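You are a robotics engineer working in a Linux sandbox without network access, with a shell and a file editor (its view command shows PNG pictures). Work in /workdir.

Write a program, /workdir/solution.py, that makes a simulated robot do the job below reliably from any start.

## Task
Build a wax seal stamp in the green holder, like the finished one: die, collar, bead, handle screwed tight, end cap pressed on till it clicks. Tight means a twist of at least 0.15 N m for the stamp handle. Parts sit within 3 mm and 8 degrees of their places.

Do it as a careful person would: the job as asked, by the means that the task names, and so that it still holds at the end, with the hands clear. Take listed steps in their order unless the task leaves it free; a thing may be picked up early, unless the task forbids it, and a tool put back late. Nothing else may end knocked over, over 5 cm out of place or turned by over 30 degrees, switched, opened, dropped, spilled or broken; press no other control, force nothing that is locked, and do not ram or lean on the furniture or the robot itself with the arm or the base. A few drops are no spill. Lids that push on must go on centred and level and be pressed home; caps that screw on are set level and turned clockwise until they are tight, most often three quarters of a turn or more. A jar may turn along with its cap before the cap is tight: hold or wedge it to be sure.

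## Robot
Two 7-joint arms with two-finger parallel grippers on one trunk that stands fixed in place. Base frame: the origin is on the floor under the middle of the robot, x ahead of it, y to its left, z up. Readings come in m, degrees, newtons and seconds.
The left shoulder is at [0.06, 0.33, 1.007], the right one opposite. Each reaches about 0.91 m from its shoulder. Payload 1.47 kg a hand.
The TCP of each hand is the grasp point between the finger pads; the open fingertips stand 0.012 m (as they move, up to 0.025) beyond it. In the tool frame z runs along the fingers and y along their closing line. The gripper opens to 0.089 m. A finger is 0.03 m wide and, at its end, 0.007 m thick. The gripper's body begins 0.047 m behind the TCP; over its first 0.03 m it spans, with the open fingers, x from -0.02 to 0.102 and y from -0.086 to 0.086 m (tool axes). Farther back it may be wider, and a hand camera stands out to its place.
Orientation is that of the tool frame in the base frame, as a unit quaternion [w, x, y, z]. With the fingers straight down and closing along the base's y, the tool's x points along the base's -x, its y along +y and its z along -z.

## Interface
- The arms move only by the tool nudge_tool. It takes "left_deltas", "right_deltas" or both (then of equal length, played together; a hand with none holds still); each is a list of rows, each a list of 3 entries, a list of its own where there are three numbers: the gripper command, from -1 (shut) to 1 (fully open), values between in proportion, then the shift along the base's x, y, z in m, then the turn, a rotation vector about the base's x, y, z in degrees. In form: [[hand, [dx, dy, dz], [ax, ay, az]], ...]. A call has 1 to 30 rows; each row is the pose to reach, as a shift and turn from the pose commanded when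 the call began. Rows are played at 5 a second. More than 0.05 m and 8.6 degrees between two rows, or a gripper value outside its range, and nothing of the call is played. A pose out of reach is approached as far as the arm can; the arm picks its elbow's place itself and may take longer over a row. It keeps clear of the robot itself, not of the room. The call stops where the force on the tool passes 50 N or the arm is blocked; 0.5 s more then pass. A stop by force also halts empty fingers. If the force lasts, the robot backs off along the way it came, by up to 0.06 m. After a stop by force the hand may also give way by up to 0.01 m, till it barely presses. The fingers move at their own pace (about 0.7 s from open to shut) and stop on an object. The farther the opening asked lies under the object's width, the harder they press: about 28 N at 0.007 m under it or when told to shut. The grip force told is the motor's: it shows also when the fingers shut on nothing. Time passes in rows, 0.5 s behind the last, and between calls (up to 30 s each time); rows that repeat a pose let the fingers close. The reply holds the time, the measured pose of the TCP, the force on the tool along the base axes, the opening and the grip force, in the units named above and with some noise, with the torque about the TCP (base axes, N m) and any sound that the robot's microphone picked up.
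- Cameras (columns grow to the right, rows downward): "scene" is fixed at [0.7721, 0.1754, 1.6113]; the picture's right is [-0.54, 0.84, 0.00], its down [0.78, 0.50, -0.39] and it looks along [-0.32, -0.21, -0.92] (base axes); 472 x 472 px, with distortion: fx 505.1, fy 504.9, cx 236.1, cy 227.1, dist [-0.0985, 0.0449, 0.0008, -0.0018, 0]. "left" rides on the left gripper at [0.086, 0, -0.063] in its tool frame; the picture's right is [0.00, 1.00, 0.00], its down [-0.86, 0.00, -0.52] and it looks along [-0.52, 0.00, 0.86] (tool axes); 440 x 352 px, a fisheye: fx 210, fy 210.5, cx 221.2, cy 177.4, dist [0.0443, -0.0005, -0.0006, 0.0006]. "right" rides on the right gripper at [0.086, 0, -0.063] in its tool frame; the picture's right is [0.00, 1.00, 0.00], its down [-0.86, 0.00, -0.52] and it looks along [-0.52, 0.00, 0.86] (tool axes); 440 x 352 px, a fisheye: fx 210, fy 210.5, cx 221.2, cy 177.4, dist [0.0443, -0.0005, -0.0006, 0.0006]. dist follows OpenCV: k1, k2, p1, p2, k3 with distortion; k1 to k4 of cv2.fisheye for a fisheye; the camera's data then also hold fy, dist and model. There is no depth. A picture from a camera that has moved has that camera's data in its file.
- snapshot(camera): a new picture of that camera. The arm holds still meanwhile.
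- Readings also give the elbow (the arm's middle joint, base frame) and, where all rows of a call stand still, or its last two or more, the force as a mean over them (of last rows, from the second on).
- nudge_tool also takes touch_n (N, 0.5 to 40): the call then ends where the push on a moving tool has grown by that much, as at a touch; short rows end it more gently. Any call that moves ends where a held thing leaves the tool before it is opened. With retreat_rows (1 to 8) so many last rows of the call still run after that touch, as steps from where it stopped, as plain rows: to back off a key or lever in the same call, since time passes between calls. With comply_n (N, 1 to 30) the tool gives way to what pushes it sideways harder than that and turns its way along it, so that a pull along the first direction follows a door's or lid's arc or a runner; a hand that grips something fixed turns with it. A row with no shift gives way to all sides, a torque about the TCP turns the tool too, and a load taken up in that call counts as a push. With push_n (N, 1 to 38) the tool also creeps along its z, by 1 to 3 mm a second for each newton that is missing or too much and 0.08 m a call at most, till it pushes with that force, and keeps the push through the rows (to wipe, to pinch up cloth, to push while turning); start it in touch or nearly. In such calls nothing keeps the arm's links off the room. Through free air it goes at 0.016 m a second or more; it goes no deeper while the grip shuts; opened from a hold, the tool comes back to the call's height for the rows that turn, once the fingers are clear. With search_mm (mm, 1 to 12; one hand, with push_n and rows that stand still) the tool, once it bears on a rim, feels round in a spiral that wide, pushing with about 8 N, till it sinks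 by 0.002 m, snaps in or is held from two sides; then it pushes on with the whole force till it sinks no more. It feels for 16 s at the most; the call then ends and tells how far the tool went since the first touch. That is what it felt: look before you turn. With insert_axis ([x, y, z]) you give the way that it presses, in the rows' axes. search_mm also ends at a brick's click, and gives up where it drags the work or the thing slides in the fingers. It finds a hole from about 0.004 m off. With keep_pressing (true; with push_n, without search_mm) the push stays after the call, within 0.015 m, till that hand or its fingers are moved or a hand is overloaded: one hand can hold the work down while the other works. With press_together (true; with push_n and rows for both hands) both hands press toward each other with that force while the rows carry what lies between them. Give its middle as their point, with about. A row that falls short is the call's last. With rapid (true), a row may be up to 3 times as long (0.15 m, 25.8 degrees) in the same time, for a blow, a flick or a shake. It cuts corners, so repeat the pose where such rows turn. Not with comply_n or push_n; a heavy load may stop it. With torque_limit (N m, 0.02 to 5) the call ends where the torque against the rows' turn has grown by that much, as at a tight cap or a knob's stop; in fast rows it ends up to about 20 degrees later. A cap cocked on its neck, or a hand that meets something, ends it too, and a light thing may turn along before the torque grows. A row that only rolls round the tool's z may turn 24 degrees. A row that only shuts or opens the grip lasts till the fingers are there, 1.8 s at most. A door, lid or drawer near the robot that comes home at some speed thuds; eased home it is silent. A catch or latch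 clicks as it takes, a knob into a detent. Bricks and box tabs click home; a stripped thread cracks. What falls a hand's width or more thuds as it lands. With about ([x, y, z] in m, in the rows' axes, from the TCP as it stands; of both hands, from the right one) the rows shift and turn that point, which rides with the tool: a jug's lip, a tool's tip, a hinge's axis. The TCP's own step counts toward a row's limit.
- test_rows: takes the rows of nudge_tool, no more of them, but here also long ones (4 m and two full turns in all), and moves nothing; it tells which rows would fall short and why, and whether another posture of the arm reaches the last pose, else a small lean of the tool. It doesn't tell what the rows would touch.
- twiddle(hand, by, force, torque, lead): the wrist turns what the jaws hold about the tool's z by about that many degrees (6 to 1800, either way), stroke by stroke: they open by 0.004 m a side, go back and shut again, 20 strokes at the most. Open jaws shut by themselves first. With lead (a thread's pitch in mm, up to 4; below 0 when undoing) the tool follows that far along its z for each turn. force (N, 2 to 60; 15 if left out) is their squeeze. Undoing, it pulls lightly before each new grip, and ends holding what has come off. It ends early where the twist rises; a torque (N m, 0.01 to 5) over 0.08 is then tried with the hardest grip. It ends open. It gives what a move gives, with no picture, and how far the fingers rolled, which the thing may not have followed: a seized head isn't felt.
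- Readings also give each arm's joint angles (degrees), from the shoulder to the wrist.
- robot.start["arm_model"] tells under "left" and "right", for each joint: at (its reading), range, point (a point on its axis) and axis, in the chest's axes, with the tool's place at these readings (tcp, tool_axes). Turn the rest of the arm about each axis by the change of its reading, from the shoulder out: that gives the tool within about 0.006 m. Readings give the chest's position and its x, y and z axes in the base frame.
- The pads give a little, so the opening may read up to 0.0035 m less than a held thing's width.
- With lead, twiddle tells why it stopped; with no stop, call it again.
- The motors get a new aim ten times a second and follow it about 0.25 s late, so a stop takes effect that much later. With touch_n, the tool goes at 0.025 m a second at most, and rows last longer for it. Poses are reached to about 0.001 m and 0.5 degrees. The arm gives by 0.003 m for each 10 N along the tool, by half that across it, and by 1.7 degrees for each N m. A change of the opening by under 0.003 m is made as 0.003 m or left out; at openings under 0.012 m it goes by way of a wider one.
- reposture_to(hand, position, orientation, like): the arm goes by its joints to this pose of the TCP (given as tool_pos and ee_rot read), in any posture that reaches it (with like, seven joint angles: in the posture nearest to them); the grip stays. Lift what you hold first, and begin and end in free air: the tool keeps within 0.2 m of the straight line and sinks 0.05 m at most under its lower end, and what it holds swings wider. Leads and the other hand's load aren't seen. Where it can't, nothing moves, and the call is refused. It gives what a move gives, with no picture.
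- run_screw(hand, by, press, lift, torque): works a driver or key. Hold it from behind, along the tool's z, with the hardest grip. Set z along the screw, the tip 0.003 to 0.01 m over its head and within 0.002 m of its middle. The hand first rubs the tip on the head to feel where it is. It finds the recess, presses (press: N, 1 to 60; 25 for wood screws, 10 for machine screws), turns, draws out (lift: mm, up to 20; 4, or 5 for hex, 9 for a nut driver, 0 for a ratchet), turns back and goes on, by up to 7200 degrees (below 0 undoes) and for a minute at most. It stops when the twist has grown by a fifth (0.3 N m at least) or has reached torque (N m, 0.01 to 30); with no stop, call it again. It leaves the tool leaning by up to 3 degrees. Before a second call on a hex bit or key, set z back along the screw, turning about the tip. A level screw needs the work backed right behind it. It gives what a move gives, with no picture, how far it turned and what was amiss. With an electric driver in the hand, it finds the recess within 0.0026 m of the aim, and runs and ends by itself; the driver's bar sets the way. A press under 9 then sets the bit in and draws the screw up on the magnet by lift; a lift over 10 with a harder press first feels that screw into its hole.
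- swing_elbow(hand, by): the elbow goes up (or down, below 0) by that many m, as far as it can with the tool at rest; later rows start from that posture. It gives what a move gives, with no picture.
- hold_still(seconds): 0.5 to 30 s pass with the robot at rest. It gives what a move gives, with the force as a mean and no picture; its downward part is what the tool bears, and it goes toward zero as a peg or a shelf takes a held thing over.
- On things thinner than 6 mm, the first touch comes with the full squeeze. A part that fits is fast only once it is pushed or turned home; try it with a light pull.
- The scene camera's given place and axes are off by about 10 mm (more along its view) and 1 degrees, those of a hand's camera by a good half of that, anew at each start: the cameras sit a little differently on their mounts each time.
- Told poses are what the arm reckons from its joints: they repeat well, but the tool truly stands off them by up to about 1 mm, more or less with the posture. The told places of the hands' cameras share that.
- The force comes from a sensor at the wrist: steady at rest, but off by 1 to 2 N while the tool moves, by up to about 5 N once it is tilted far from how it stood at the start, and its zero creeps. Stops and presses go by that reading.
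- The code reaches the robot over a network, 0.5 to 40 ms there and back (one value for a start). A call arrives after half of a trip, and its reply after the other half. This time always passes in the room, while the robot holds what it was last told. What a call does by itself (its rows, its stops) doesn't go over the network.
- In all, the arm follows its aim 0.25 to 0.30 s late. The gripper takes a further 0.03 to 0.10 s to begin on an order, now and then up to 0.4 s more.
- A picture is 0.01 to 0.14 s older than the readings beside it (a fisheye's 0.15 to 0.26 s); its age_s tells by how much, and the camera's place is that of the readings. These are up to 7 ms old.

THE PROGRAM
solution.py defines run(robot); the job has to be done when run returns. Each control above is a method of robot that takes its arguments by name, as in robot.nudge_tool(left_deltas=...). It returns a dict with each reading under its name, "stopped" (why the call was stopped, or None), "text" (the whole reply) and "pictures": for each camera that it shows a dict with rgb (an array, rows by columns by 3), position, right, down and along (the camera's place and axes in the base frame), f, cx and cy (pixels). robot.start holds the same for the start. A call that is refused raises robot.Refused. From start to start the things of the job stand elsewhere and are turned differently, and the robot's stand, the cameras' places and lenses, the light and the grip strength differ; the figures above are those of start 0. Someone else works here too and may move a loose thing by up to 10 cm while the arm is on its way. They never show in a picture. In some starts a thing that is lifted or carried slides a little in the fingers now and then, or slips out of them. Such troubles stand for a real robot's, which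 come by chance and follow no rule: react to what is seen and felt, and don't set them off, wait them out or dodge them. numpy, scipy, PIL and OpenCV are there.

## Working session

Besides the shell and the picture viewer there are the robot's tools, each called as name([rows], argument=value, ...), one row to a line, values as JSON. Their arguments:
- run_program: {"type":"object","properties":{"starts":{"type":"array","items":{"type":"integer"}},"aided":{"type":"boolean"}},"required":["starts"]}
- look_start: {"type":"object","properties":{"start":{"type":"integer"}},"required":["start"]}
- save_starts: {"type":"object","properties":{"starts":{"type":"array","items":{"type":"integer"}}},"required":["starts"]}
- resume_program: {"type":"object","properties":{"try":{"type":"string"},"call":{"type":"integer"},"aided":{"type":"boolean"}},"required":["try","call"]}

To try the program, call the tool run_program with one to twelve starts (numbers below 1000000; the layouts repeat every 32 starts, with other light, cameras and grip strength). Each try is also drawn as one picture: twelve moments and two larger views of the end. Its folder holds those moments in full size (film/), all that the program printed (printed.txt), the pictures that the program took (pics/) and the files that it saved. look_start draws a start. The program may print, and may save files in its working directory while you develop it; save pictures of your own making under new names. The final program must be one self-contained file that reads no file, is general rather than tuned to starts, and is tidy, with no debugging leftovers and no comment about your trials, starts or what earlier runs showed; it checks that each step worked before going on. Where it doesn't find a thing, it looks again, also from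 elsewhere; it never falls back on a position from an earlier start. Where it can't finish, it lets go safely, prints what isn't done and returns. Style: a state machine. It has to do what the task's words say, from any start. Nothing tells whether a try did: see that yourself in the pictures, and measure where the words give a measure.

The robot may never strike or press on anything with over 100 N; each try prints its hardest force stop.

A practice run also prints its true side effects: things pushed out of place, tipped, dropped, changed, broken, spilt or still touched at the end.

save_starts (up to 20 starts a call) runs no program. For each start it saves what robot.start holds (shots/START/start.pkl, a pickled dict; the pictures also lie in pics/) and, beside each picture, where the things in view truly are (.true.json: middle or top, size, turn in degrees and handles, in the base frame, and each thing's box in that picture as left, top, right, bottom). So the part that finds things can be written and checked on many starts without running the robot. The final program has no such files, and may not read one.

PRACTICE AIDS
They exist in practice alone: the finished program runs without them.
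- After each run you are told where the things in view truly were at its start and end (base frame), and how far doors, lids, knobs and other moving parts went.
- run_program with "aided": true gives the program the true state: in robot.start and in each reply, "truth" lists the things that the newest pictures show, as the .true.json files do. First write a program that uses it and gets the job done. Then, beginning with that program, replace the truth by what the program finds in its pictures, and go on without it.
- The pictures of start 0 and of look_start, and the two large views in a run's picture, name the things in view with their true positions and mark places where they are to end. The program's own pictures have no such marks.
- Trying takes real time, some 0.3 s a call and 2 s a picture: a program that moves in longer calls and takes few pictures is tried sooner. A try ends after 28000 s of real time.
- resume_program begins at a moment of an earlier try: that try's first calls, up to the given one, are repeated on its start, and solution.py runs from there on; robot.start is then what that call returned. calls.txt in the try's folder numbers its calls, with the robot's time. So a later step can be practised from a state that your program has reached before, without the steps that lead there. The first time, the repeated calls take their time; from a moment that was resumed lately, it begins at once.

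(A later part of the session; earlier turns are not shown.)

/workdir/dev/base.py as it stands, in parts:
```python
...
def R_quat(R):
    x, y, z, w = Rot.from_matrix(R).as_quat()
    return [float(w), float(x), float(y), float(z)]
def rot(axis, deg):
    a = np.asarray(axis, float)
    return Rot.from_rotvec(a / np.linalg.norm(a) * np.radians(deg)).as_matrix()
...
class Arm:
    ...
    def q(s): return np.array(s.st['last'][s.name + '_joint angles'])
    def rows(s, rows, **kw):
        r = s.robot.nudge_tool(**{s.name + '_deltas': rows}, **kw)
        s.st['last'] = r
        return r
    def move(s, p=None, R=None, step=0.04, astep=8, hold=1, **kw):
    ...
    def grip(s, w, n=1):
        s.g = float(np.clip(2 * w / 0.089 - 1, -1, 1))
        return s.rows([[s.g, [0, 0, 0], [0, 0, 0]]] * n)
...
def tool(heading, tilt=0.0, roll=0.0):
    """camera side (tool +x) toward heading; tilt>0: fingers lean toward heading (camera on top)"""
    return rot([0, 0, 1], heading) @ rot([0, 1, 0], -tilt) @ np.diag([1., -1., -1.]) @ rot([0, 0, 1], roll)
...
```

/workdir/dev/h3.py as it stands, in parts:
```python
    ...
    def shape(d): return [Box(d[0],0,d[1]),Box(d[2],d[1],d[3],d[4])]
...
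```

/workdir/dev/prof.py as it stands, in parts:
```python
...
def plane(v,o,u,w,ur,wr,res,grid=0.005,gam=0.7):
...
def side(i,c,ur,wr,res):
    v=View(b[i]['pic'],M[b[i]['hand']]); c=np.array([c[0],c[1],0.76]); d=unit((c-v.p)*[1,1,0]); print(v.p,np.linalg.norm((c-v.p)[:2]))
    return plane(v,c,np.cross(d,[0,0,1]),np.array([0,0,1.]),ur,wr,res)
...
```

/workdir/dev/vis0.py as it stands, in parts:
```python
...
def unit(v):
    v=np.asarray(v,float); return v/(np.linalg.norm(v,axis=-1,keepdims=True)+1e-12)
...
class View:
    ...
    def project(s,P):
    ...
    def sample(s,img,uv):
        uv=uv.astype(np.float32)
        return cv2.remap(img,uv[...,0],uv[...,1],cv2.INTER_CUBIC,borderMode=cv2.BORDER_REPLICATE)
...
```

View /workdir/dev/v.png

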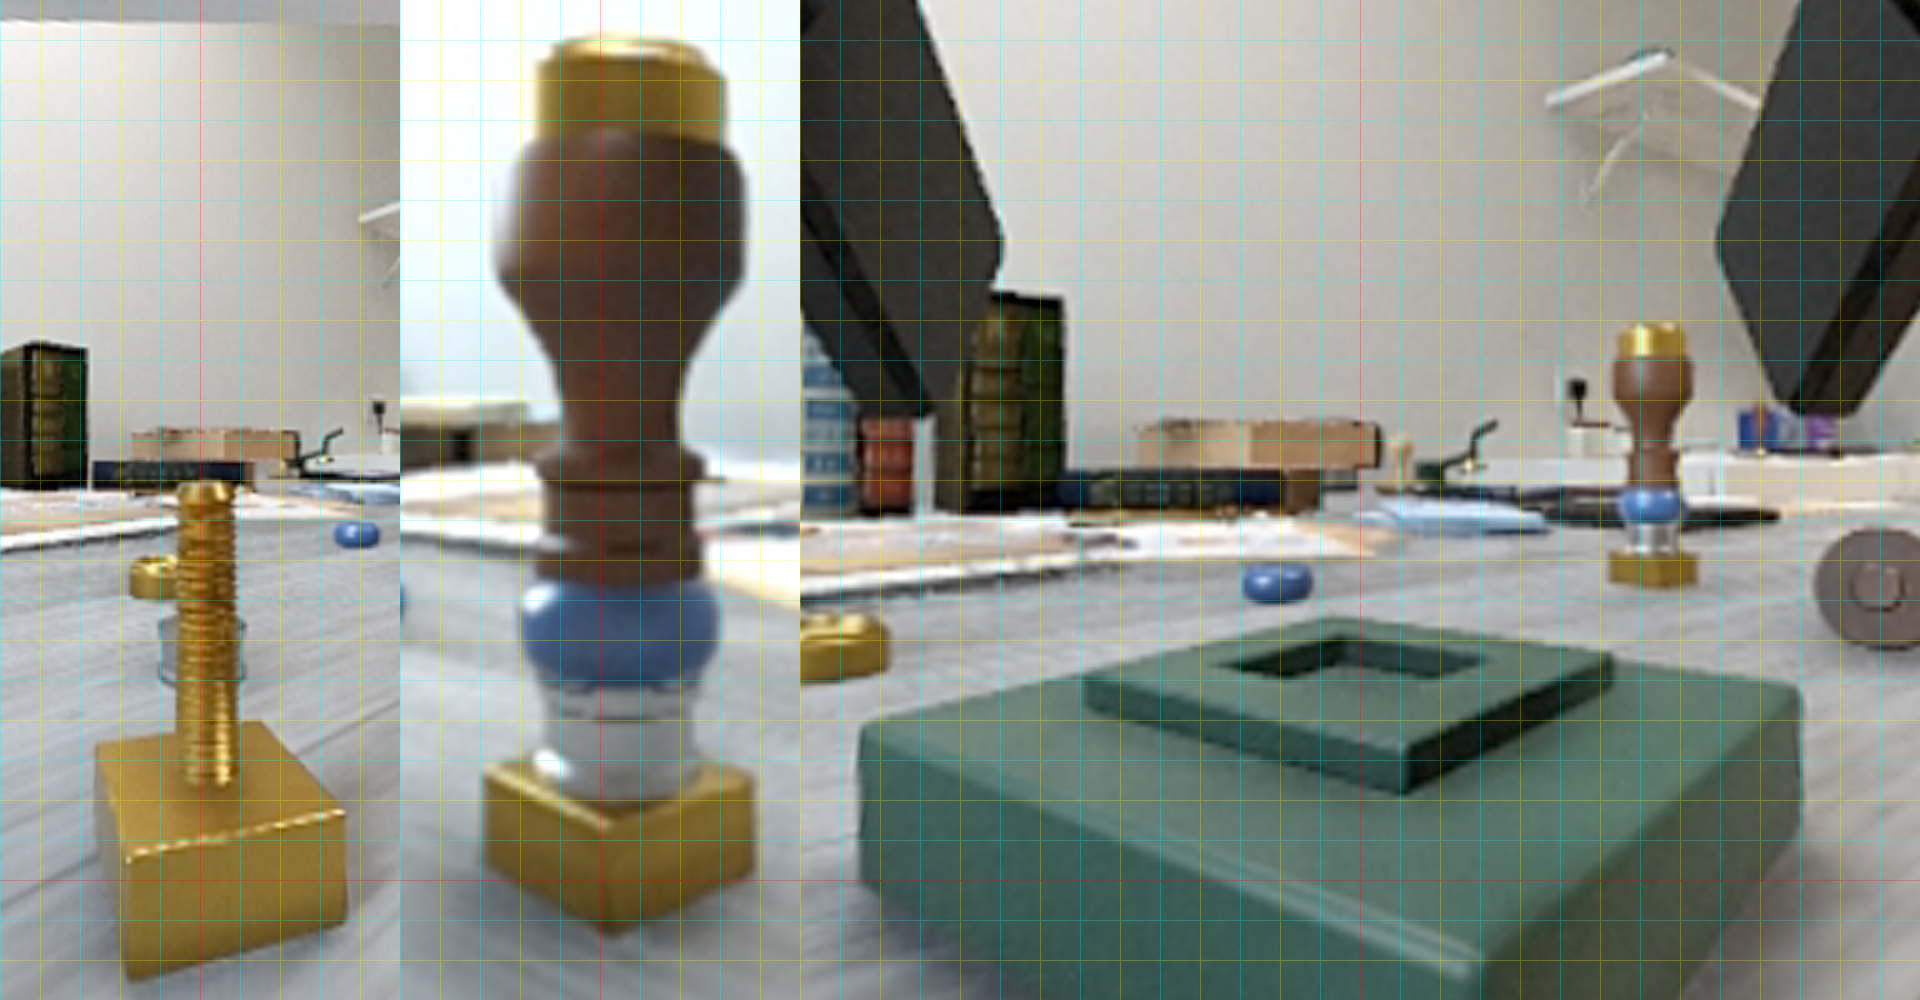

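```bash
cd /workdir && cat > dev/ba.py <<'E'
import sys; sys.path.insert(0,'dev')
from base import *; from vis0 import *
from scipy.optimize import least_squares
def rays(v,uv):
    d=(uv-v.c)/v.f; rd=np.linalg.norm(d,axis=-1)+1e-12; t=rd.copy(); k=v.k
    for _ in range(8):
        t2=t*t; t=rd/(1+t2*(k[0]+t2*(k[1]+t2*(k[2]+t2*k[3]))))
    return np.c_[d*(np.sin(t)/rd)[:,None],np.cos(t)]
RES=0.001
X,Y=np.meshgrid(np.arange(0.45,1.1,RES),np.arange(-0.45,0.45,RES))
G=np.stack([X,Y,X*0+0.76],-1)
def top(v):
    uv=v.project(G); g=v.sample(v.rgb.mean(-1),uv)
    d=np.linalg.norm(G-v.p,axis=-1); cosv=(v.p[2]-0.76)/d
    ok=(np.linalg.norm(uv-v.c,axis=-1)<235)&(uv[...,0]>3)&(uv[...,0]<436)&(uv[...,1]>3)&(uv[...,1]<np.where(np.abs(uv[...,0]-221)<60,310,205))&(d/210/cosv<0.003)
    g=np.log(g.clip(0)+20); g=cv2.GaussianBlur(g,(0,0),1.0)-cv2.GaussianBlur(g,(0,0),5)
    return g,cv2.erode(ok.astype(np.uint8),np.ones((25,25)))
def tracks(V,S=6):
    T=[top(v) for v in V]; out=[]
    for i,(g,m) in enumerate(T):
        c=cv2.goodFeaturesToTrack(g,150,0.001,14,mask=m,blockSize=9)
        if c is None: continue
        for x,y in c[:,0].astype(int):
            if min(x,y,g.shape[1]-x,g.shape[0]-y)<S+12: continue
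            tp=g[y-10:y+11,x-10:x+11]; obs=[(i,x,y)]
            for j,(h,n) in enumerate(T):
                if j==i or not n[y,x]: continue
                r=cv2.matchTemplate(h[y-10-S:y+11+S,x-10-S:x+11+S],tp,cv2.TM_CCOEFF_NORMED)
                b,a=np.unravel_index(r.argmax(),r.shape)
                if r[b,a]<0.85 or min(a,b)==0 or max(a,b)==2*S: continue
                p=r[b-1:b+2,a-1:a+2]; gr=np.array([p[1,2]-p[1,0],p[2,1]-p[0,1]])/2
                H=np.array([[p[1,2]+p[1,0]-2*p[1,1],(p[2,2]+p[0,0]-p[0,2]-p[2,0])/4],[0,p[2,1]+p[0,1]-2*p[1,1]]]); H[1,0]=H[0,1]
                if np.linalg.eigvalsh(H).max()>-0.015: continue
                d=-np.linalg.solve(H,gr); obs.append((j,x+a-S+d[0],y+b-S+d[1]))
            if len(obs)>=3: out.append(obs)
    return out
def solve(pics,m0):
    mount=m0.copy(); V=[View(p,mount) for p in pics]
    for S in (8,4):
        tr=tracks(V,S)
        pi=np.array([k for k,t in enumerate(tr) for o in t]); vi=np.array([o[0] for t in tr for o in t])
        P=np.array([[0.45+o[1]*RES,-0.45+o[2]*RES,0.76] for t in tr for o in t])
        dc=np.array([unit((p-V[j].p)@V[j].R) for p,j in zip(P,vi)])
        R0=np.array([v.R0 for v in V])[vi]; p0=np.array([v.p0 for v in V])[vi]
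        def res(m,ret=False):
            o=p0+R0@m[:3]; d=np.einsum('nij,nj->ni',R0,dc@rv(m[3:]).T)
            w=1/np.linalg.norm(P-o,axis=1)**2
            M=(np.eye(3)-d[:,:,None]*d[:,None])*w[:,None,None]
            A=np.zeros((len(tr),3,3)); b=np.zeros((len(tr),3)); np.add.at(A,pi,M); np.add.at(b,pi,np.einsum('nij,nj->ni',M,o))
            Q=np.linalg.solve(A,b[...,None])[...,0]
            if ret: return Q
            return (np.cross(unit(Q[pi]-o),d)*210).ravel()
        s=least_squares(res,mount.copy(),loss='cauchy',f_scale=0.3,x_scale=0.001); mount[:]=s.x
        Q=res(s.x,True); near=Q[:,0]<0.8
        print(len(V),len(tr),near.sum(),np.round(mount[:3]*1e3,2),np.round(np.degrees(mount[3:]),2),np.median(np.abs(s.fun)).round(3),'z',np.percentile(Q[near,2],[10,25,50]).round(4))
    return mount.copy()
if __name__=='__main__':
    A=pickle.load(open('runs/004_start0/out.pkl','rb')); B=pickle.load(open('runs/006_start0/out.pkl','rb')); C=pickle.load(open('runs/005_start0/out.pkl','rb'))
    M=pickle.load(open('dev/mount0.pkl','rb'))
    Lp=[o['pic'] for o in A if o['tag']=='holder']; Rp=[o['pic'] for o in B if o['hand']=='right'][3:]
    out=dict(left=solve(Lp,M['left']),right=solve(Rp,M['right']))
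    solve(Lp[::2],M['left']); solve(Lp[1::2],M['left']); solve(Rp[:5],M['right']); solve(Rp[5:],M['right'])
    pickle.dump(out,open('dev/mount0b.pkl','wb'))
E
time python3 dev/ba.py
```

```text
13 252 252 [1.29 4.99 4.52] [-0.02  0.2   0.55] 0.133 z [0.7598 0.76   0.7628]
13 185 185 [1.36 5.06 4.81] [-0.01  0.18  0.58] 0.104 z [0.7598 0.7599 0.7606]
12 297 279 [3.4  3.7  4.51] [-0.1  -0.21 -0.46] 0.157 z [0.7599 0.7601 0.7604]
12 267 252 [3.37 3.77 4.52] [-0.08 -0.2  -0.46] 0.156 z [0.7599 0.7601 0.7604]
7 80 80 [0.86 4.75 4.77] [-0.05  0.27  0.72] 0.18 z [0.7595 0.7599 0.7628]
7 36 36 [1.4  5.09 4.39] [0.01 0.08 1.06] 0.118 z [0.7595 0.7596 0.7599]
6 62 62 [1.28 4.84 5.07] [-0.06  0.2   0.51] 0.084 z [0.7596 0.7597 0.76  ]
6 53 53 [1.33 4.81 5.44] [-0.08  0.19  0.52] 0.072 z [0.7595 0.7597 0.7599]
5 52 50 [4.24 3.29 0.62] [-0.29 -0.38 -0.36] 0.127 z [0.76   0.7603 0.7606]
5 38 36 [4.31 3.44 0.85] [-0.25 -0.4  -0.31] 0.114 z [0.76   0.7601 0.7605]
7 211 198 [3.72 3.95 5.03] [ 0.03 -0.3  -0.35] 0.125 z [0.76   0.7601 0.7604]
7 200 188 [3.7  4.07 4.87] [ 0.07 -0.29 -0.34] 0.12 z [0.76   0.7601 0.7603]
real	0m11.825s
user	0m12.236s
sys	0m0.742s
```

```bash
cd /workdir && cat > dev/prof2.py <<'E'
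import sys; sys.path.insert(0,'dev')
from prof import *
import prof
M=pickle.load(open('dev/mount0b.pkl','rb')); prof.M=M
C=pickle.load(open('runs/005_start0/out.pkl','rb'))
r=0.0001
a=np.array([np.cos(np.radians(103))*np.sin(np.radians(82)),np.sin(np.radians(103))*np.sin(np.radians(82)),np.cos(np.radians(82))])
c=np.array([0.585,-0.114,0.775]); ims=[]
for i in (13,6):
    v=View(b[i]['pic'],M['right']); u=unit(np.cross(a,c-v.p))
    ims.append(plane(v,c-a*0.029,u,a,(-0.022,0.022),(-0.015,0.085),r,gam=0.55))
ims.append(side(4,(0.69,-0.165),(-0.022,0.022),(0.005,0.105),r))
ims.append(side(0,(0.618,0.202),(-0.022,0.022),(-0.02,0.08),r))
cv2.imwrite('dev/v.png',np.hstack([i[:1000] for i in ims]))
E
python3 dev/prof2.py
```

```text
[ 0.58499908 -0.2499723   0.8230214 ] 0.13507584779711043
[0.56110911 0.25175168 0.81433372] 0.07557647130189636
```

View /workdir/dev/v.png

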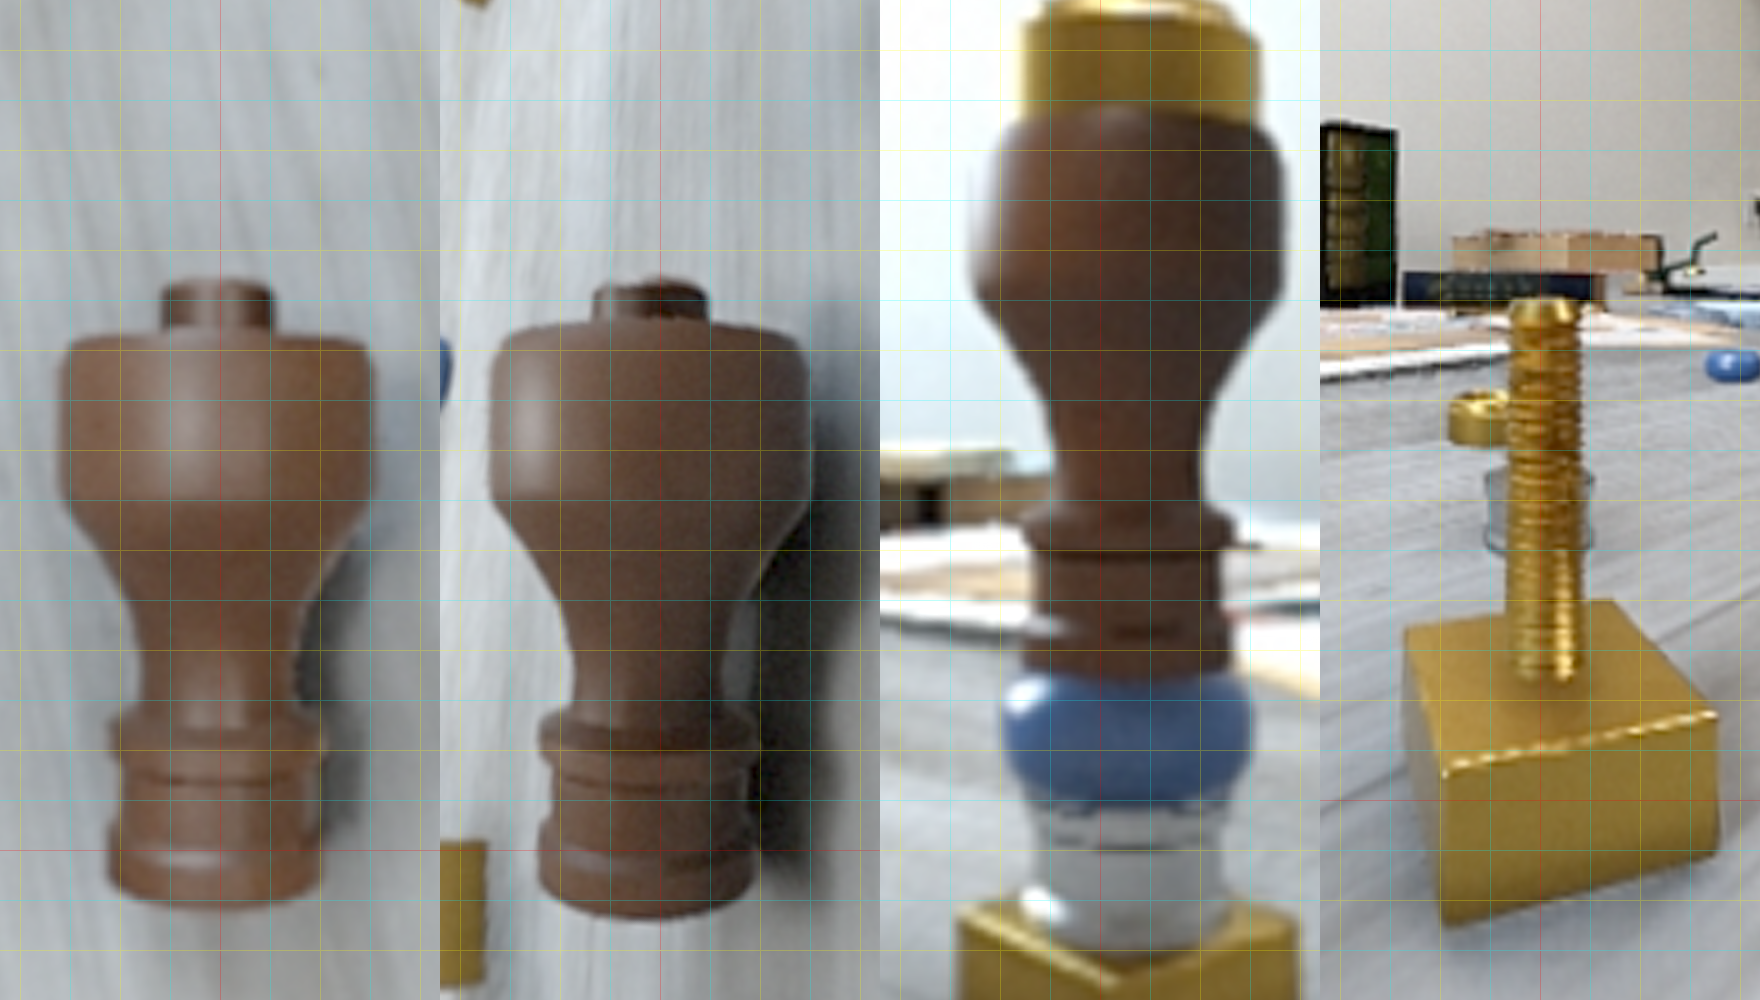

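```bash
cd /workdir && sed -n 30,42p runs/005_start0/calls.txt; cat > dev/e5.py <<'E'
def brief(r, h):
    keep = [l for l in r['text'].split('\n') if not l.startswith(('chest', 'left_', 'right_', 'left joints', 'right joints')) or l.startswith((h + '_tool', h + '_force', h + '_mean', h + '_grip', h + '_gras', h + '_wrist'))]
    return ' | '.join(keep).replace(h + '_', '')
def run(robot):
    st = {'last': robot.start}
    L = Arm(robot, 'left', st)
    L.g = 2 * 0.015 / 0.089 - 1
    print(brief(robot.start, 'left'))
    def tr():
        r = robot.snapshot(camera='left')
        print('   ', [(t['centre'], t['yaw'], t['tilt']) for t in r['truth'] if t['name'].endswith('die')])
    for dz in (0.003, 0.005, 0.01, 0.02, 0.02, 0.02):
        print(brief(L.move(L.p + [0, 0, dz], hold=3), 'left')); tr()
E
cat dev/base.py dev/e5.py > solution.py
```

```text
30 43.1 s nudge_tool
31 44.0 s nudge_tool
32 45.6 s nudge_tool
33 45.6 s snapshot
34 47.6 s nudge_tool
35 47.6 s snapshot
36 49.1 s nudge_tool
37 49.1 s snapshot
38 50.4 s nudge_tool
39 50.4 s snapshot
40 52.1 s nudge_tool
41 53.9 s nudge_tool
42 53.9 s snapshot
```

resume_program(try="runs/005_start0", call=36, aided=true)

```text
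start 0: the program ran to its end; ended at 57 s after 12 calls; force stops 0; side effects: none; picture: runs/007_start0/film.png
truly, at the start (base frame, m): die holder middle [0.574, 0.085, 0.773], turned 12.0 degrees; square bee die middle [0.618, 0.201, 0.784], turned 67.0 degrees; stamp collar middle [0.669, 0.158, 0.766], turned 174.0 degrees; porcelain bead middle [0.755, -0.029, 0.766], turned 69.0 degrees; stamp handle middle [0.584, -0.114, 0.775], turned -77.0 degrees; brass end cap middle [0.74, 0.114, 0.766], turned -140.0 degrees; finished seal stamp middle [0.69, -0.165, 0.811], turned -100.0 degrees
truly, at the end (base frame, m): die holder middle [0.574, 0.085, 0.773], turned 12.0 degrees; square bee die middle [0.619, 0.202, 0.784], turned 67.0 degrees; stamp collar middle [0.669, 0.158, 0.766], turned 174.0 degrees; porcelain bead middle [0.755, -0.029, 0.766], turned 69.0 degrees; stamp handle middle [0.584, -0.114, 0.775], turned -77.0 degrees; brass end cap middle [0.74, 0.114, 0.766], turned -140.0 degrees; manila tag card middle [0.924, 0.066, 0.768], turned -80.0 degrees; grey receipt card middle [0.924, 0.013, 0.769], turned -92.0 degrees; finished seal stamp middle [0.69, -0.165, 0.811], turned -100.0 degrees; vellum stamp envelope middle [0.973, 0.035, 0.772], turned -97.0 degrees; drawing paper middle [0.996, 0.106, 0.765], turned -91.0 degrees; kraft paper bag middle [0.992, 0.061, 0.769], turned -90.0 degrees; letter paper middle [0.996, 0.085, 0.766], turned -91.0 degrees; sleigh envelope middle [0.904, -0.074, 0.766], turned -113.0 degrees; teddy bear envelope middle [0.943, -0.082, 0.766], turned -113.0 degrees
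truly, parts that move: red diamond book cover turns from 0 (shut) to 178 (open) degrees: -0 at the start, -0 to -0 on the way, -0 at the end
clock: 49.1 | tool_pos: [0.6182, 0.2017, 0.7918] | force: [0.2, 0.0, 0.5] | mean force: [0.27, -0.14, 0.38] | wrist_torque: [0.01, 0.02, 0.01] | grip_width: 0.0248 | grasp_force: 26.7
clock: 50.5 | tool_pos: [0.618, 0.2018, 0.7946] | force: [0.1, -0.3, -0.8] | mean force: [0.05, -0.28, -0.72] | wrist_torque: [0.04, 0.0, 0.0] | grip_width: 0.0248 | grasp_force: 26.4
    [([0.618, 0.202, 0.787], 67.0, 0)]
clock: 51.9 | tool_pos: [0.6178, 0.2021, 0.7999] | force: [0.1, -0.1, -0.8] | mean force: [0.05, 0.07, -0.77] | wrist_torque: [0.0, 0.01, 0.0] | grip_width: 0.0248 | grasp_force: 26.3
    [([0.618, 0.202, 0.792], 67.0, 0)]
clock: 53.1 | tool_pos: [0.618, 0.2013, 0.8103] | force: [0.0, -0.1, 0.0] | mean force: [-0.05, -0.13, 0.13] | wrist_torque: [0.01, 0.01, 0.01] | grip_width: 0.0148 | grasp_force: 0.1 | stopped in row 4 (left hand): the held thing left the tool; the commanded pose is now the measured one
    [([0.619, 0.202, 0.784], 67.0, 0)]
clock: 54.5 | tool_pos: [0.6181, 0.2011, 0.8303] | force: [0.2, -0.2, -0.1] | mean force: [0.05, -0.13, 0.13] | wrist_torque: [0.04, 0.02, 0.0] | grip_width: 0.0148 | grasp_force: 0.1
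    [([0.619, 0.202, 0.784], 67.0, 0)]
clock: 55.9 | tool_pos: [0.6183, 0.2011, 0.8501] | force: [0.2, -0.1, 0.2] | mean force: [-0.07, -0.01, 0.32] | wrist_torque: [0.01, 0.02, 0.01] | grip_width: 0.0148 | grasp_force: 0.1
    [([0.619, 0.202, 0.784], 67.0, 0)]
clock: 57.2 | tool_pos: [0.6178, 0.2016, 0.8698] | force: [-0.1, -0.1, 0.1] | mean force: [-0.11, -0.07, 0.25] | wrist_torque: [0.02, -0.02, 0.01] | grip_width: 0.0148 | grasp_force: 0.1
    [([0.619, 0.202, 0.784], 67.0, 0)]
```

```bash
cd /workdir && cat >> dev/base.py <<'E'
def brief(r, h):
    keep = [l for l in r['text'].split('\n') if not l.startswith(('chest', 'left_', 'right_', 'left joints', 'right joints')) or l.startswith((h + '_tool', h + '_force', h + '_mean', h + '_grip', h + '_gras', h + '_wrist'))]
    return ' | '.join(keep).replace(h + '_', '').replace('; the commanded pose now lies on the row\'s line, as far along as the tool got', '')
E
cat > dev/e6.py <<'E'
def run(robot):
    st = {'last': robot.start}
    L, Rr = Arm(robot, 'left', st), Arm(robot, 'right', st)
    T = {}
    out = []
    def upd(r):
        for t in r['truth']: T[t['name'].split()[-1]] = t
    upd(robot.start)
    def rec(tag, arm):
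        r = robot.snapshot(camera=arm.name); upd(r)
        out.append(dict(tag=tag, hand=arm.name, pic=r['pictures'][arm.name], last={k: v for k, v in st['last'].items() if k not in ('pictures',)}))
        print('  pic', tag, T[tag]['centre'], T[tag]['yaw'], T[tag]['tilt'], 'holder', T['holder']['centre'], T['holder']['yaw'])
    def P(tag, r, a=L): print(tag, brief(r, a.name))
    def C(n): return np.array(T[n]['centre']) + [0, 0.001, 0]
    still = lambda a, n=3: [[a.g, [0, 0, 0], [0, 0, 0]]] * n
    st['last'] = robot.reposture_to(hand='right', position=[0.42, -0.35, 1.05], orientation=R_quat(tool(0)))
    st['last'] = robot.reposture_to(hand='left', position=[0.48, 0.2, 1.0], orientation=R_quat(tool(-20)))
    def pick(a, n, R, pad, h, w, wopen):
        for k in range(4):
            c = C(n); g = np.array([c[0], c[1], 0.76 + h]) - R @ pad
            a.g = 2 * wopen / 0.089 - 1
            a.move([g[0], g[1], 0.92], R)
            a.move(g + [0, 0, 0.03], hold=3); rec(n, a)
            if np.linalg.norm(C(n) - c) > 0.002: print('moved'); a.move([g[0], g[1], 0.92], R); continue
            P('down', a.move(g, step=0.01, hold=3, touch_n=4), a)
            P('grip', a.grip(w - 0.009, 3), a); rec(n, a)
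            off = a.p - [c[0], c[1], 0.76]
            r = a.move(a.p + [0, 0, 0.05], step=0.01, hold=3); P('lift', r, a); rec(n, a)
            if not r['stopped']: return off
    def put(n, off, R, z0, z1, dx=0):
        H = C('holder' if n == 'die' else 'die'); H[0] += dx
        L.move([L.p[0], L.p[1], z0 + 0.02 + off[2]])
        L.move(np.array([H[0], H[1], z0 + 0.02]) + off, R)
        L.move(np.array([H[0], H[1], z0 + 0.004]) + off, hold=3, step=0.01); rec(n, L)
        P('down', L.move(np.array([H[0], H[1], z1 - 0.002]) + off, step=0.002, touch_n=3)); rec(n, L)
        if L.p[2] - off[2] > z1 + 0.002:
            P('search', L.rows(still(L), push_n=8, search_mm=4, insert_axis=[0, 0, -1])); rec(n, L)
            P('down', L.move(np.array([L.p[0], L.p[1], z1 - 0.002 + off[2]]), step=0.002, touch_n=3)); rec(n, L)
    def release(a, n, w):
        P('open', a.grip(w, 2), a)
        a.move(a.p + [0, 0, 0.06], step=0.01, hold=3); rec(n, a)
    off = pick(L, 'die', tool(-23), np.array([0, 0, 0.025]), 0.005, 0.025, 0.042)
    put('die', off, tool(12), 0.787, 0.782); release(L, 'die', 0.04)
    off = pick(L, 'collar', tool(-20), np.array([0, 0, 0.025]), 0.002, 0.02, 0.04)
    put('collar', off, L.R, 0.831, 0.794, 0.0015); release(L, 'collar', 0.04)
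    off = pick(L, 'bead', tool(-27, 20), np.array([-0.008, 0, 0.022]), 0.0065, 0.026, 0.044)
    put('bead', off, L.R, 0.831, 0.806); release(L, 'bead', 0.04)
    L.move([0.45, 0.3, 1.0], tool(-20))
    # handle
    a = np.array([np.cos(np.radians(103)) * np.sin(np.radians(82)), np.sin(np.radians(103)) * np.sin(np.radians(82)), np.cos(np.radians(82))])
    R = tool(103, -30); pad = np.array([0, 0, 0.018])
    g = np.array(T['handle']['centre']) + [0.001, 0, 0] + a * 0.0155
    Rr.g = 0.2
    Rr.move([0.55, -0.12, 0.95], tool(103, 0)); p = g - R @ pad
    P('h', Rr.move([p[0], p[1], 0.9], R), Rr)
    P('h', Rr.move(p + [0, 0, 0.03], hold=3), Rr); rec('handle', Rr)
    P('down', Rr.move(p, step=0.005, hold=3, touch_n=4), Rr); rec('handle', Rr)
    P('grip', Rr.grip(0.02, 3), Rr); rec('handle', Rr)
    P('lift', Rr.move(Rr.p + [0, 0, 0.06], step=0.01, hold=3), Rr); rec('handle', Rr)
    R2 = tool(10, 52); spot = np.array([0.58, -0.05, 0.76 + 0.0445]) - R2 @ pad
    P('turn', Rr.move(spot + [0, 0, 0.05], R2, hold=3), Rr); rec('handle', Rr)
    P('set', Rr.move(spot + [0, 0, 0.006], hold=1, step=0.01), Rr)
    P('set', Rr.move(spot - [0, 0, 0.006], step=0.001, touch_n=2), Rr); rec('handle', Rr)
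    P('open', Rr.grip(0.055, 2), Rr)
    Rr.move(Rr.p - Rr.R[:, 2] * 0.05, hold=3, step=0.01); rec('handle', Rr)
    Rr.move(Rr.p + [0, 0, 0.08]); Rr.move([0.42, -0.35, 1.05], tool(0))
    off = pick(L, 'handle', tool(-35), np.array([0, 0, 0.025]), 0.028, 0.032, 0.05)
    put('handle', off, L.R, 0.831, 0.819)
    pickle.dump(out, open('out.pkl', 'wb'))
E
cat dev/base.py dev/e6.py > solution.py
```

```text
(no output)
```

run_program(starts=[0], aided=true)

```text
start 0: the program ran to its end; ended at 181 s after 108 calls; force stops 0; side effects: ss handle is still touched; picture: runs/008_start0/film.png
truly, at the start (base frame, m): die holder middle [0.574, 0.085, 0.773], turned 12.0 degrees; square bee die middle [0.618, 0.201, 0.784], turned 67.0 degrees; stamp collar middle [0.669, 0.158, 0.766], turned 174.0 degrees; porcelain bead middle [0.755, -0.029, 0.766], turned 69.0 degrees; stamp handle middle [0.584, -0.114, 0.775], turned -77.0 degrees; brass end cap middle [0.74, 0.114, 0.766], turned -140.0 degrees; finished seal stamp middle [0.69, -0.165, 0.811], turned -100.0 degrees
truly, at the end (base frame, m): die holder middle [0.572, 0.086, 0.773], turned 13.0 degrees; square bee die middle [0.572, 0.086, 0.807], turned 104.0 degrees; stamp collar middle [0.573, 0.087, 0.801], turned -175.0 degrees; porcelain bead middle [0.573, 0.087, 0.814], turned 77.0 degrees; stamp handle middle [0.573, 0.086, 0.854], turned -164.0 degrees; brass end cap middle [0.74, 0.114, 0.766], turned -140.0 degrees; finished seal stamp middle [0.69, -0.165, 0.811], turned -100.0 degrees; manila tag card middle [0.924, 0.066, 0.768], turned -80.0 degrees; grey receipt card middle [0.924, 0.013, 0.769], turned -92.0 degrees; sleigh envelope middle [0.904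, -0.074, 0.766], turned -113.0 degrees; vellum stamp envelope middle [0.973, 0.035, 0.772], turned -97.0 degrees; teddy bear envelope middle [0.943, -0.082, 0.766], turned -113.0 degrees; kraft paper bag middle [0.992, 0.061, 0.769], turned -90.0 degrees; letter paper middle [0.996, 0.085, 0.766], turned -91.0 degrees; drawing paper middle [0.996, 0.106, 0.765], turned -91.0 degrees
truly, parts that move: red diamond book cover turns from 0 (shut) to 178 (open) degrees: -0 at the start, -0 to -0 on the way, -0 at the end; top check of the blue pad turns from 0 (shut) to 170 (open) degrees: -0 at the start, -0 to -0 on the way, -0 at the end
032 | grasp_force: 27.7
set clock: 137.7 | tool_pos: [0.5661, -0.0519, 0.8172] | force: [1.9, -1.1, 0.5] | wrist_torque: [0.1, 0.17, 0.17] | grip_width: 0.032 | grasp_force: 27.9 | stopped in row 8 (right hand): the force on the tool changed by as much as was asked
  pic handle [0.58, -0.049, 0.789] -169.0 0 holder [0.572, 0.086, 0.773] 13.0
open clock: 138.9 | tool_pos: [0.5661, -0.0519, 0.8171] | force: [1.6, -1.0, 0.1] | mean force: [1.64, -1.08, 0.15] | wrist_torque: [0.08, 0.18, 0.16] | grip_width: 0.0543 | grasp_force: 0.0
  pic handle [0.58, -0.049, 0.789] -169.0 0 holder [0.572, 0.086, 0.773] 13.0
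  pic handle [0.58, -0.049, 0.789] -169.0 0 holder [0.572, 0.086, 0.773] 13.0
down clock: 151.9 | tool_pos: [0.5804, -0.0482, 0.8126] | force: [-0.4, -0.1, -0.1] | mean force: [-0.18, -0.14, -0.04] | wrist_torque: [0.01, -0.06, 0.01] | grip_width: 0.0504 | grasp_force: 0.0
grip clock: 153.5 | tool_pos: [0.5804, -0.0482, 0.8127] | force: [-0.1, -0.2, 0.2] | mean force: [-0.22, -0.2, 0.01] | wrist_torque: [0.01, -0.02, 0.01] | grip_width: 0.0316 | grasp_force: 27.5
  pic handle [0.581, -0.048, 0.789] -169.0 0 holder [0.572, 0.086, 0.773] 13.0
lift clock: 155.9 | tool_pos: [0.5807, -0.0483, 0.8627] | force: [0.2, 0.1, -0.3] | mean force: [0.06, 0.22, -0.2] | wrist_torque: [-0.03, 0.03, 0.0] | grip_width: 0.0316 | grasp_force: 27.4
  pic handle [0.581, -0.048, 0.839] -169.0 1 holder [0.572, 0.086, 0.773] 13.0
  pic handle [0.573, 0.087, 0.864] -169.0 1 holder [0.572, 0.086, 0.773] 13.0
down clock: 161.8 | tool_pos: [0.5729, 0.0863, 0.8831] | force: [-0.6, -0.5, 0.3] | wrist_torque: [-0.02, -0.04, 0.01] | grip_width: 0.0316 | grasp_force: 27.6 | stopped in row 5 (left hand): the force on the tool changed by as much as was asked
  pic handle [0.573, 0.086, 0.859] -169.0 1 holder [0.572, 0.086, 0.773] 13.0
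search clock: 179.5 | tool_pos: [0.5734, 0.0864, 0.8742] | force: [-2.8, -0.3, 7.8] | mean force: [-0.65, -0.22, 7.47] | wrist_torque: [-0.11, 0.2, -0.03] | grip_width: 0.0312 | grasp_force: 26.2 | the left tool went since the first touch: [0.0002, 0.0004, -0.0033]
  pic handle [0.573, 0.087, 0.854] -164.0 1 holder [0.572, 0.086, 0.773] 13.0
down clock: 180.6 | tool_pos: [0.5738, 0.0863, 0.8743] | force: [0.5, -1.1, 0.1] | wrist_torque: [-0.13, -0.06, -0.01] | grip_width: 0.0312 | grasp_force: 26.6 | stopped in row 3 (left hand): the force on the tool changed by as much as was asked
  pic handle [0.573, 0.086, 0.854] -164.0 1 holder [0.572, 0.086, 0.773] 13.0
```

```bash
cd /workdir && cat runs/008_start0/printed.txt | cut -c1-300 | sed 's/wrist_torque/tq/; s/grip_width/w/; s/grasp_force/gf/; s/the force on the tool changed by as much as was asked/TOUCH/'; tail -3 runs/008_start0/calls.txt
```

```text
  pic die [0.546, 0.22, 0.784] 69.0 0 holder [0.574, 0.085, 0.773] 12.0
moved
  pic die [0.546, 0.22, 0.784] 69.0 0 holder [0.574, 0.085, 0.773] 12.0
down clock: 16.9 | tool_pos: [0.5457, 0.2216, 0.7901] | force: [-0.3, 0.1, 0.0] | mean force: [-0.11, -0.06, -0.04] | tq: [-0.01, -0.04, 0.01] | w: 0.0416 | gf: 0.1
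grip clock: 18.5 | tool_pos: [0.5458, 0.2216, 0.7902] | force: [-0.2, 0.3, 0.1] | mean force: [-0.11, 0.04, 0.09] | tq: [-0.02, -0.06, 0.01] | w: 0.0248 | gf: 24.6
  pic die [0.547, 0.221, 0.784] 67.0 0 holder [0.574, 0.085, 0.773] 12.0
lift clock: 20.8 | tool_pos: [0.546, 0.2215, 0.8399] | force: [-0.1, -0.1, -1.0] | mean force: [-0.22, 0.05, -0.87] | tq: [0.01, -0.02, -0.01] | w: 0.0248 | gf: 24.0
  pic die [0.547, 0.221, 0.834] 67.0 0 holder [0.574, 0.085, 0.773] 12.0
  pic die [0.575, 0.087, 0.815] 102.0 0 holder [0.574, 0.085, 0.773] 12.0
down clock: 26.8 | tool_pos: [0.5734, 0.0853, 0.8153] | force: [-0.6, -1.0, -1.0] | tq: [-0.01, -0.04, -0.01] | w: 0.0248 | gf: 24.2 | stopped in row 5 (left hand): TOUCH
  pic die [0.575, 0.086, 0.81] 102.0 0 holder [0.574, 0.085, 0.773] 12.0
search clock: 44.1 | tool_pos: [0.5718, 0.0855, 0.8122] | force: [-12.0, 6.1, 9.9] | mean force: [-1.36, -0.89, 6.91] | tq: [0.05, 0.16, 0.16] | w: 0.0248 | gf: 23.8 | the left tool went since the first touch: [-0.0017, 0.0002, -0.0001]
  pic die [0.573, 0.086, 0.807] 102.0 1 holder [0.572, 0.086, 0.773] 13.0
down clock: 45.2 | tool_pos: [0.5717, 0.0857, 0.8123] | force: [-1.5, 0.0, 0.0] | tq: [-0.03, 0.0, 0.03] | w: 0.0248 | gf: 24.8 | stopped in row 3 (left hand): TOUCH
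  pic die [0.573, 0.086, 0.807] 102.0 1 holder [0.572, 0.086, 0.773] 13.0
open clock: 46.4 | tool_pos: [0.5721, 0.0857, 0.8113] | force: [0.1, 0.0, -0.1] | mean force: [0.0, -0.03, -0.05] | tq: [0.01, 0.02, 0.01] | w: 0.0404 | gf: 0.1
  pic die [0.572, 0.086, 0.806] 103.0 0 holder [0.572, 0.086, 0.773] 13.0
  pic collar [0.669, 0.158, 0.766] 174.0 0 holder [0.572, 0.086, 0.773] 13.0
down clock: 54.6 | tool_pos: [0.6692, 0.1589, 0.7867] | force: [0.2, -0.1, -0.1] | mean force: [0.22, -0.16, -0.04] | tq: [0.01, 0.03, 0.0] | w: 0.0404 | gf: 0.0
grip clock: 56.2 | tool_pos: [0.6692, 0.1589, 0.7869] | force: [0.1, 0.0, 0.6] | mean force: [0.17, 0.01, 0.29] | tq: [0.03, 0.01, 0.01] | w: 0.02 | gf: 21.6
  pic collar [0.669, 0.159, 0.766] 175.0 0 holder [0.572, 0.086, 0.773] 13.0
lift clock: 58.6 | tool_pos: [0.669, 0.1589, 0.8371] | force: [0.1, -0.3, -0.1] | mean force: [0.03, -0.28, -0.04] | tq: [0.04, 0.02, 0.0] | w: 0.02 | gf: 21.6
  pic collar [0.669, 0.159, 0.816] 175.0 0 holder [0.572, 0.086, 0.773] 13.0
  pic collar [0.574, 0.086, 0.841] 175.0 0 holder [0.572, 0.086, 0.773] 13.0
down clock: 64.1 | tool_pos: [0.5742, 0.087, 0.8578] | force: [0.0, 0.2, 0.6] | tq: [-0.04, -0.02, 0.01] | w: 0.0189 | gf: 27.9 | stopped in row 5 (left hand): TOUCH
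  pic collar [0.574, 0.087, 0.837] -177.0 1 holder [0.572, 0.086, 0.773] 13.0
search clock: 71.6 | tool_pos: [0.571, 0.0876, 0.8218] | force: [-0.1, 0.0, 0.9] | mean force: [-0.1, 0.07, 5.11] | tq: [0.02, 0.03, 0.01] | w: 0.0189 | gf: 27.9 | the left tool went since the first touch: [-0.0036, 0.001, -0.0359] | stopped in row 3 (left hand): it sank 
  pic collar [0.571, 0.087, 0.801] -177.0 0 holder [0.572, 0.086, 0.773] 13.0
down clock: 72.8 | tool_pos: [0.5717, 0.0872, 0.8216] | force: [0.1, -0.2, 0.5] | tq: [0.01, 0.0, 0.01] | w: 0.0189 | gf: 27.5 | stopped in row 3 (left hand): TOUCH
  pic collar [0.572, 0.087, 0.801] -177.0 0 holder [0.572, 0.086, 0.773] 13.0
open clock: 73.9 | tool_pos: [0.5717, 0.0872, 0.8216] | force: [0.1, 0.0, 0.0] | mean force: [0.0, -0.11, 0.17] | tq: [0.0, 0.02, 0.01] | w: 0.0404 | gf: 0.1
  pic collar [0.572, 0.087, 0.801] -177.0 0 holder [0.572, 0.086, 0.773] 13.0
  pic bead [0.755, -0.029, 0.766] 69.0 0 holder [0.572, 0.086, 0.773] 13.0
down clock: 82.5 | tool_pos: [0.7551, -0.0278, 0.7904] | force: [0.1, -0.1, 0.0] | mean force: [0.0, -0.08, 0.03] | tq: [0.02, 0.01, 0.01] | w: 0.0445 | gf: 0.0
grip clock: 84.1 | tool_pos: [0.7551, -0.0278, 0.7904] | force: [0.0, -0.1, 0.2] | mean force: [0.01, -0.13, 0.12] | tq: [0.02, 0.0, 0.01] | w: 0.0256 | gf: 27.8
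  pic bead [0.756, -0.028, 0.767] 70.0 0 holder [0.572, 0.086, 0.773] 13.0
lift clock: 86.5 | tool_pos: [0.7552, -0.0277, 0.8402] | force: [0.1, 0.0, 0.3] | mean force: [-0.03, -0.09, 0.14] | tq: [0.02, 0.03, 0.0] | w: 0.0256 | gf: 28.0
  pic bead [0.756, -0.028, 0.816] 70.0 0 holder [0.572, 0.086, 0.773] 13.0
  pic bead [0.573, 0.088, 0.842] 78.0 0 holder [0.572, 0.086, 0.773] 13.0
down clock: 92.7 | tool_pos: [0.5726, 0.0878, 0.8614] | force: [-0.2, -0.1, 0.6] | tq: [0.01, -0.05, 0.01] | w: 0.0252 | gf: 26.4 | stopped in row 5 (left hand): TOUCH
  pic bead [0.573, 0.088, 0.838] 78.0 0 holder [0.572, 0.086, 0.773] 13.0
search clock: 109.8 | tool_pos: [0.573, 0.0875, 0.8615] | force: [0.3, 1.4, 5.8] | mean force: [-0.53, 0.3, 7.88] | tq: [0.05, 0.0, 0.0] | w: 0.0252 | gf: 26.2 | the left tool went since the first touch: [0.0001, 0.0, 0.0002]
  pic bead [0.574, 0.088, 0.838] 78.0 0 holder [0.572, 0.086, 0.773] 13.0
down clock: 111.0 | tool_pos: [0.5721, 0.0873, 0.8612] | force: [-0.2, -0.3, -0.2] | tq: [0.04, -0.04, 0.02] | w: 0.0252 | gf: 25.7 | stopped in row 3 (left hand): TOUCH
  pic bead [0.573, 0.087, 0.838] 78.0 0 holder [0.572, 0.086, 0.773] 13.0
open clock: 112.2 | tool_pos: [0.5715, 0.0869, 0.8612] | force: [-0.1, -0.3, 0.1] | mean force: [-0.01, -0.14, 0.03] | tq: [0.05, -0.01, 0.02] | w: 0.0393 | gf: 0.2
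  pic bead [0.572, 0.087, 0.813] 76.0 0 holder [0.572, 0.086, 0.773] 13.0
h clock: 121.8 | tool_pos: [0.5794, -0.0904, 0.9] | force: [-1.1, -0.1, 0.1] | tq: [0.02, -0.14, 0.07] | w: 0.0528 | gf: 0.1
h clock: 123.4 | tool_pos: [0.5798, -0.0913, 0.8228] | force: [-1.4, 0.0, -0.2] | mean force: [-0.97, 0.07, -0.47] | tq: [0.0, -0.19, 0.1] | w: 0.0528 | gf: 0.0
  pic handle [0.584, -0.114, 0.775] -77.0 82 holder [0.572, 0.086, 0.773] 13.0
down clock: 126.0 | tool_pos: [0.5791, -0.0898, 0.7932] | force: [-1.2, 0.0, -0.2] | mean force: [-1.25, -0.04, -0.17] | tq: [-0.01, -0.17, 0.09] | w: 0.0528 | gf: 0.2
  pic handle [0.584, -0.114, 0.775] -77.0 82 holder [0.572, 0.086, 0.773] 13.0
grip clock: 127.3 | tool_pos: [0.5791, -0.0898, 0.7931] | force: [-1.3, -0.1, -0.2] | mean force: [-1.29, -0.09, -0.12] | tq: [0.0, -0.17, 0.09] | w: 0.032 | gf: 27.6
  pic handle [0.584, -0.114, 0.775] -69.0 82 holder [0.572, 0.086, 0.773] 13.0
lift clock: 129.7 | tool_pos: [0.5794, -0.0899, 0.8529] | force: [-1.3, -0.1, -0.3] | mean force: [-1.34, -0.21, -0.3] | tq: [0.0, -0.18, 0.09] | w: 0.032 | gf: 28.4
  pic handle [0.584, -0.114, 0.835] -69.0 82 holder [0.572, 0.086, 0.773] 13.0
turn clock: 133.9 | tool_pos: [0.5658, -0.053, 0.8657] | force: [1.5, -1.3, -0.2] | mean force: [1.7, -1.47, -0.23] | tq: [0.11, 0.13, 0.18] | w: 0.032 | gf: 28.4
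  pic handle [0.58, -0.05, 0.838] -169.0 0 holder [0.572, 0.086, 0.773] 13.0
set clock: 135.7 | tool_pos: [0.5662, -0.0519, 0.8215] | force: [1.6, -1.2, -0.1] | tq: [0.11, 0.16, 0.17] | w: 0.032 | gf: 27.7
set clock: 137.7 | tool_pos: [0.5661, -0.0519, 0.8172] | force: [1.9, -1.1, 0.5] | tq: [0.1, 0.17, 0.17] | w: 0.032 | gf: 27.9 | stopped in row 8 (right hand): TOUCH
  pic handle [0.58, -0.049, 0.789] -169.0 0 holder [0.572, 0.086, 0.773] 13.0
open clock: 138.9 | tool_pos: [0.5661, -0.0519, 0.8171] | force: [1.6, -1.0, 0.1] | mean force: [1.64, -1.08, 0.15] | tq: [0.08, 0.18, 0.16] | w: 0.0543 | gf: 0.0
  pic handle [0.58, -0.049, 0.789] -169.0 0 holder [0.572, 0.086, 0.773] 13.0
  pic handle [0.58, -0.049, 0.789] -169.0 0 holder [0.572, 0.086, 0.773] 13.0
down clock: 151.9 | tool_pos: [0.5804, -0.0482, 0.8126] | force: [-0.4, -0.1, -0.1] | mean force: [-0.18, -0.14, -0.04] | tq: [0.01, -0.06, 0.01] | w: 0.0504 | gf: 0.0
grip clock: 153.5 | tool_pos: [0.5804, -0.0482, 0.8127] | force: [-0.1, -0.2, 0.2] | mean force: [-0.22, -0.2, 0.01] | tq: [0.01, -0.02, 0.01] | w: 0.0316 | gf: 27.5
  pic handle [0.581, -0.048, 0.789] -169.0 0 holder [0.572, 0.086, 0.773] 13.0
lift clock: 155.9 | tool_pos: [0.5807, -0.0483, 0.8627] | force: [0.2, 0.1, -0.3] | mean force: [0.06, 0.22, -0.2] | tq: [-0.03, 0.03, 0.0] | w: 0.0316 | gf: 27.4
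  pic handle [0.581, -0.048, 0.839] -169.0 1 holder [0.572, 0.086, 0.773] 13.0
  pic handle [0.573, 0.087, 0.864] -169.0 1 holder [0.572, 0.086, 0.773] 13.0
down clock: 161.8 | tool_pos: [0.5729, 0.0863, 0.8831] | force: [-0.6, -0.5, 0.3] | tq: [-0.02, -0.04, 0.01] | w: 0.0316 | gf: 27.6 | stopped in row 5 (left hand): TOUCH
  pic handle [0.573, 0.086, 0.859] -169.0 1 holder [0.572, 0.086, 0.773] 13.0
search clock: 179.5 | tool_pos: [0.5734, 0.0864, 0.8742] | force: [-2.8, -0.3, 7.8] | mean force: [-0.65, -0.22, 7.47] | tq: [-0.11, 0.2, -0.03] | w: 0.0312 | gf: 26.2 | the left tool went since the first touch: [0.0002, 0.0004, -0.0033]
  pic handle [0.573, 0.087, 0.854] -164.0 1 holder [0.572, 0.086, 0.773] 13.0
down clock: 180.6 | tool_pos: [0.5738, 0.0863, 0.8743] | force: [0.5, -1.1, 0.1] | tq: [-0.13, -0.06, -0.01] | w: 0.0312 | gf: 26.6 | stopped in row 3 (left hand): TOUCH
  pic handle [0.573, 0.086, 0.854] -164.0 1 holder [0.572, 0.086, 0.773] 13.0
106 179.5 s snapshot
107 180.6 s nudge_tool
108 180.6 s snapshot
```

```bash
cd /workdir && cat > dev/e7.py <<'E'
def run(robot):
    st = {'last': robot.start}
    L = Arm(robot, 'left', st)
    L.g = 2 * 0.023 / 0.089 - 1
    def P(tag, r): 
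        print(tag, brief(r, 'left'), 'j7', L.q[6])
        r = robot.snapshot(camera='left')
        print('     ', [(t['name'][-6:], t['centre'], t['yaw'], t['tilt']) for t in r['truth'] if t['name'].split()[-1] in ('handle', 'holder', 'die', 'bead')])
    P('open', L.grip(0.045, 2))
    P('back', L.move(L.p + [0, 0, 0.003], rot([0, 0, 1], 120) @ L.R, hold=2))
    P('grip', L.grip(0.023, 3))
    for k in range(3):
        P('turn', L.rows([[L.g, [0, 0, 0], [0, 0, -10 * (i + 1)]] for i in range(9)], push_n=3, torque_limit=0.15))
    P('open', L.grip(0.045, 2))
    P('back', L.move(L.p, rot([0, 0, 1], 180) @ L.R, hold=2))
    for k in range(3):
        r = robot.twiddle(hand='left', by=360, force=15, torque=0.2, lead=1.25); st['last'] = r
        P('twiddle', r)
E
cat dev/base.py dev/e7.py > solution.py
```

```text
(no output)
```

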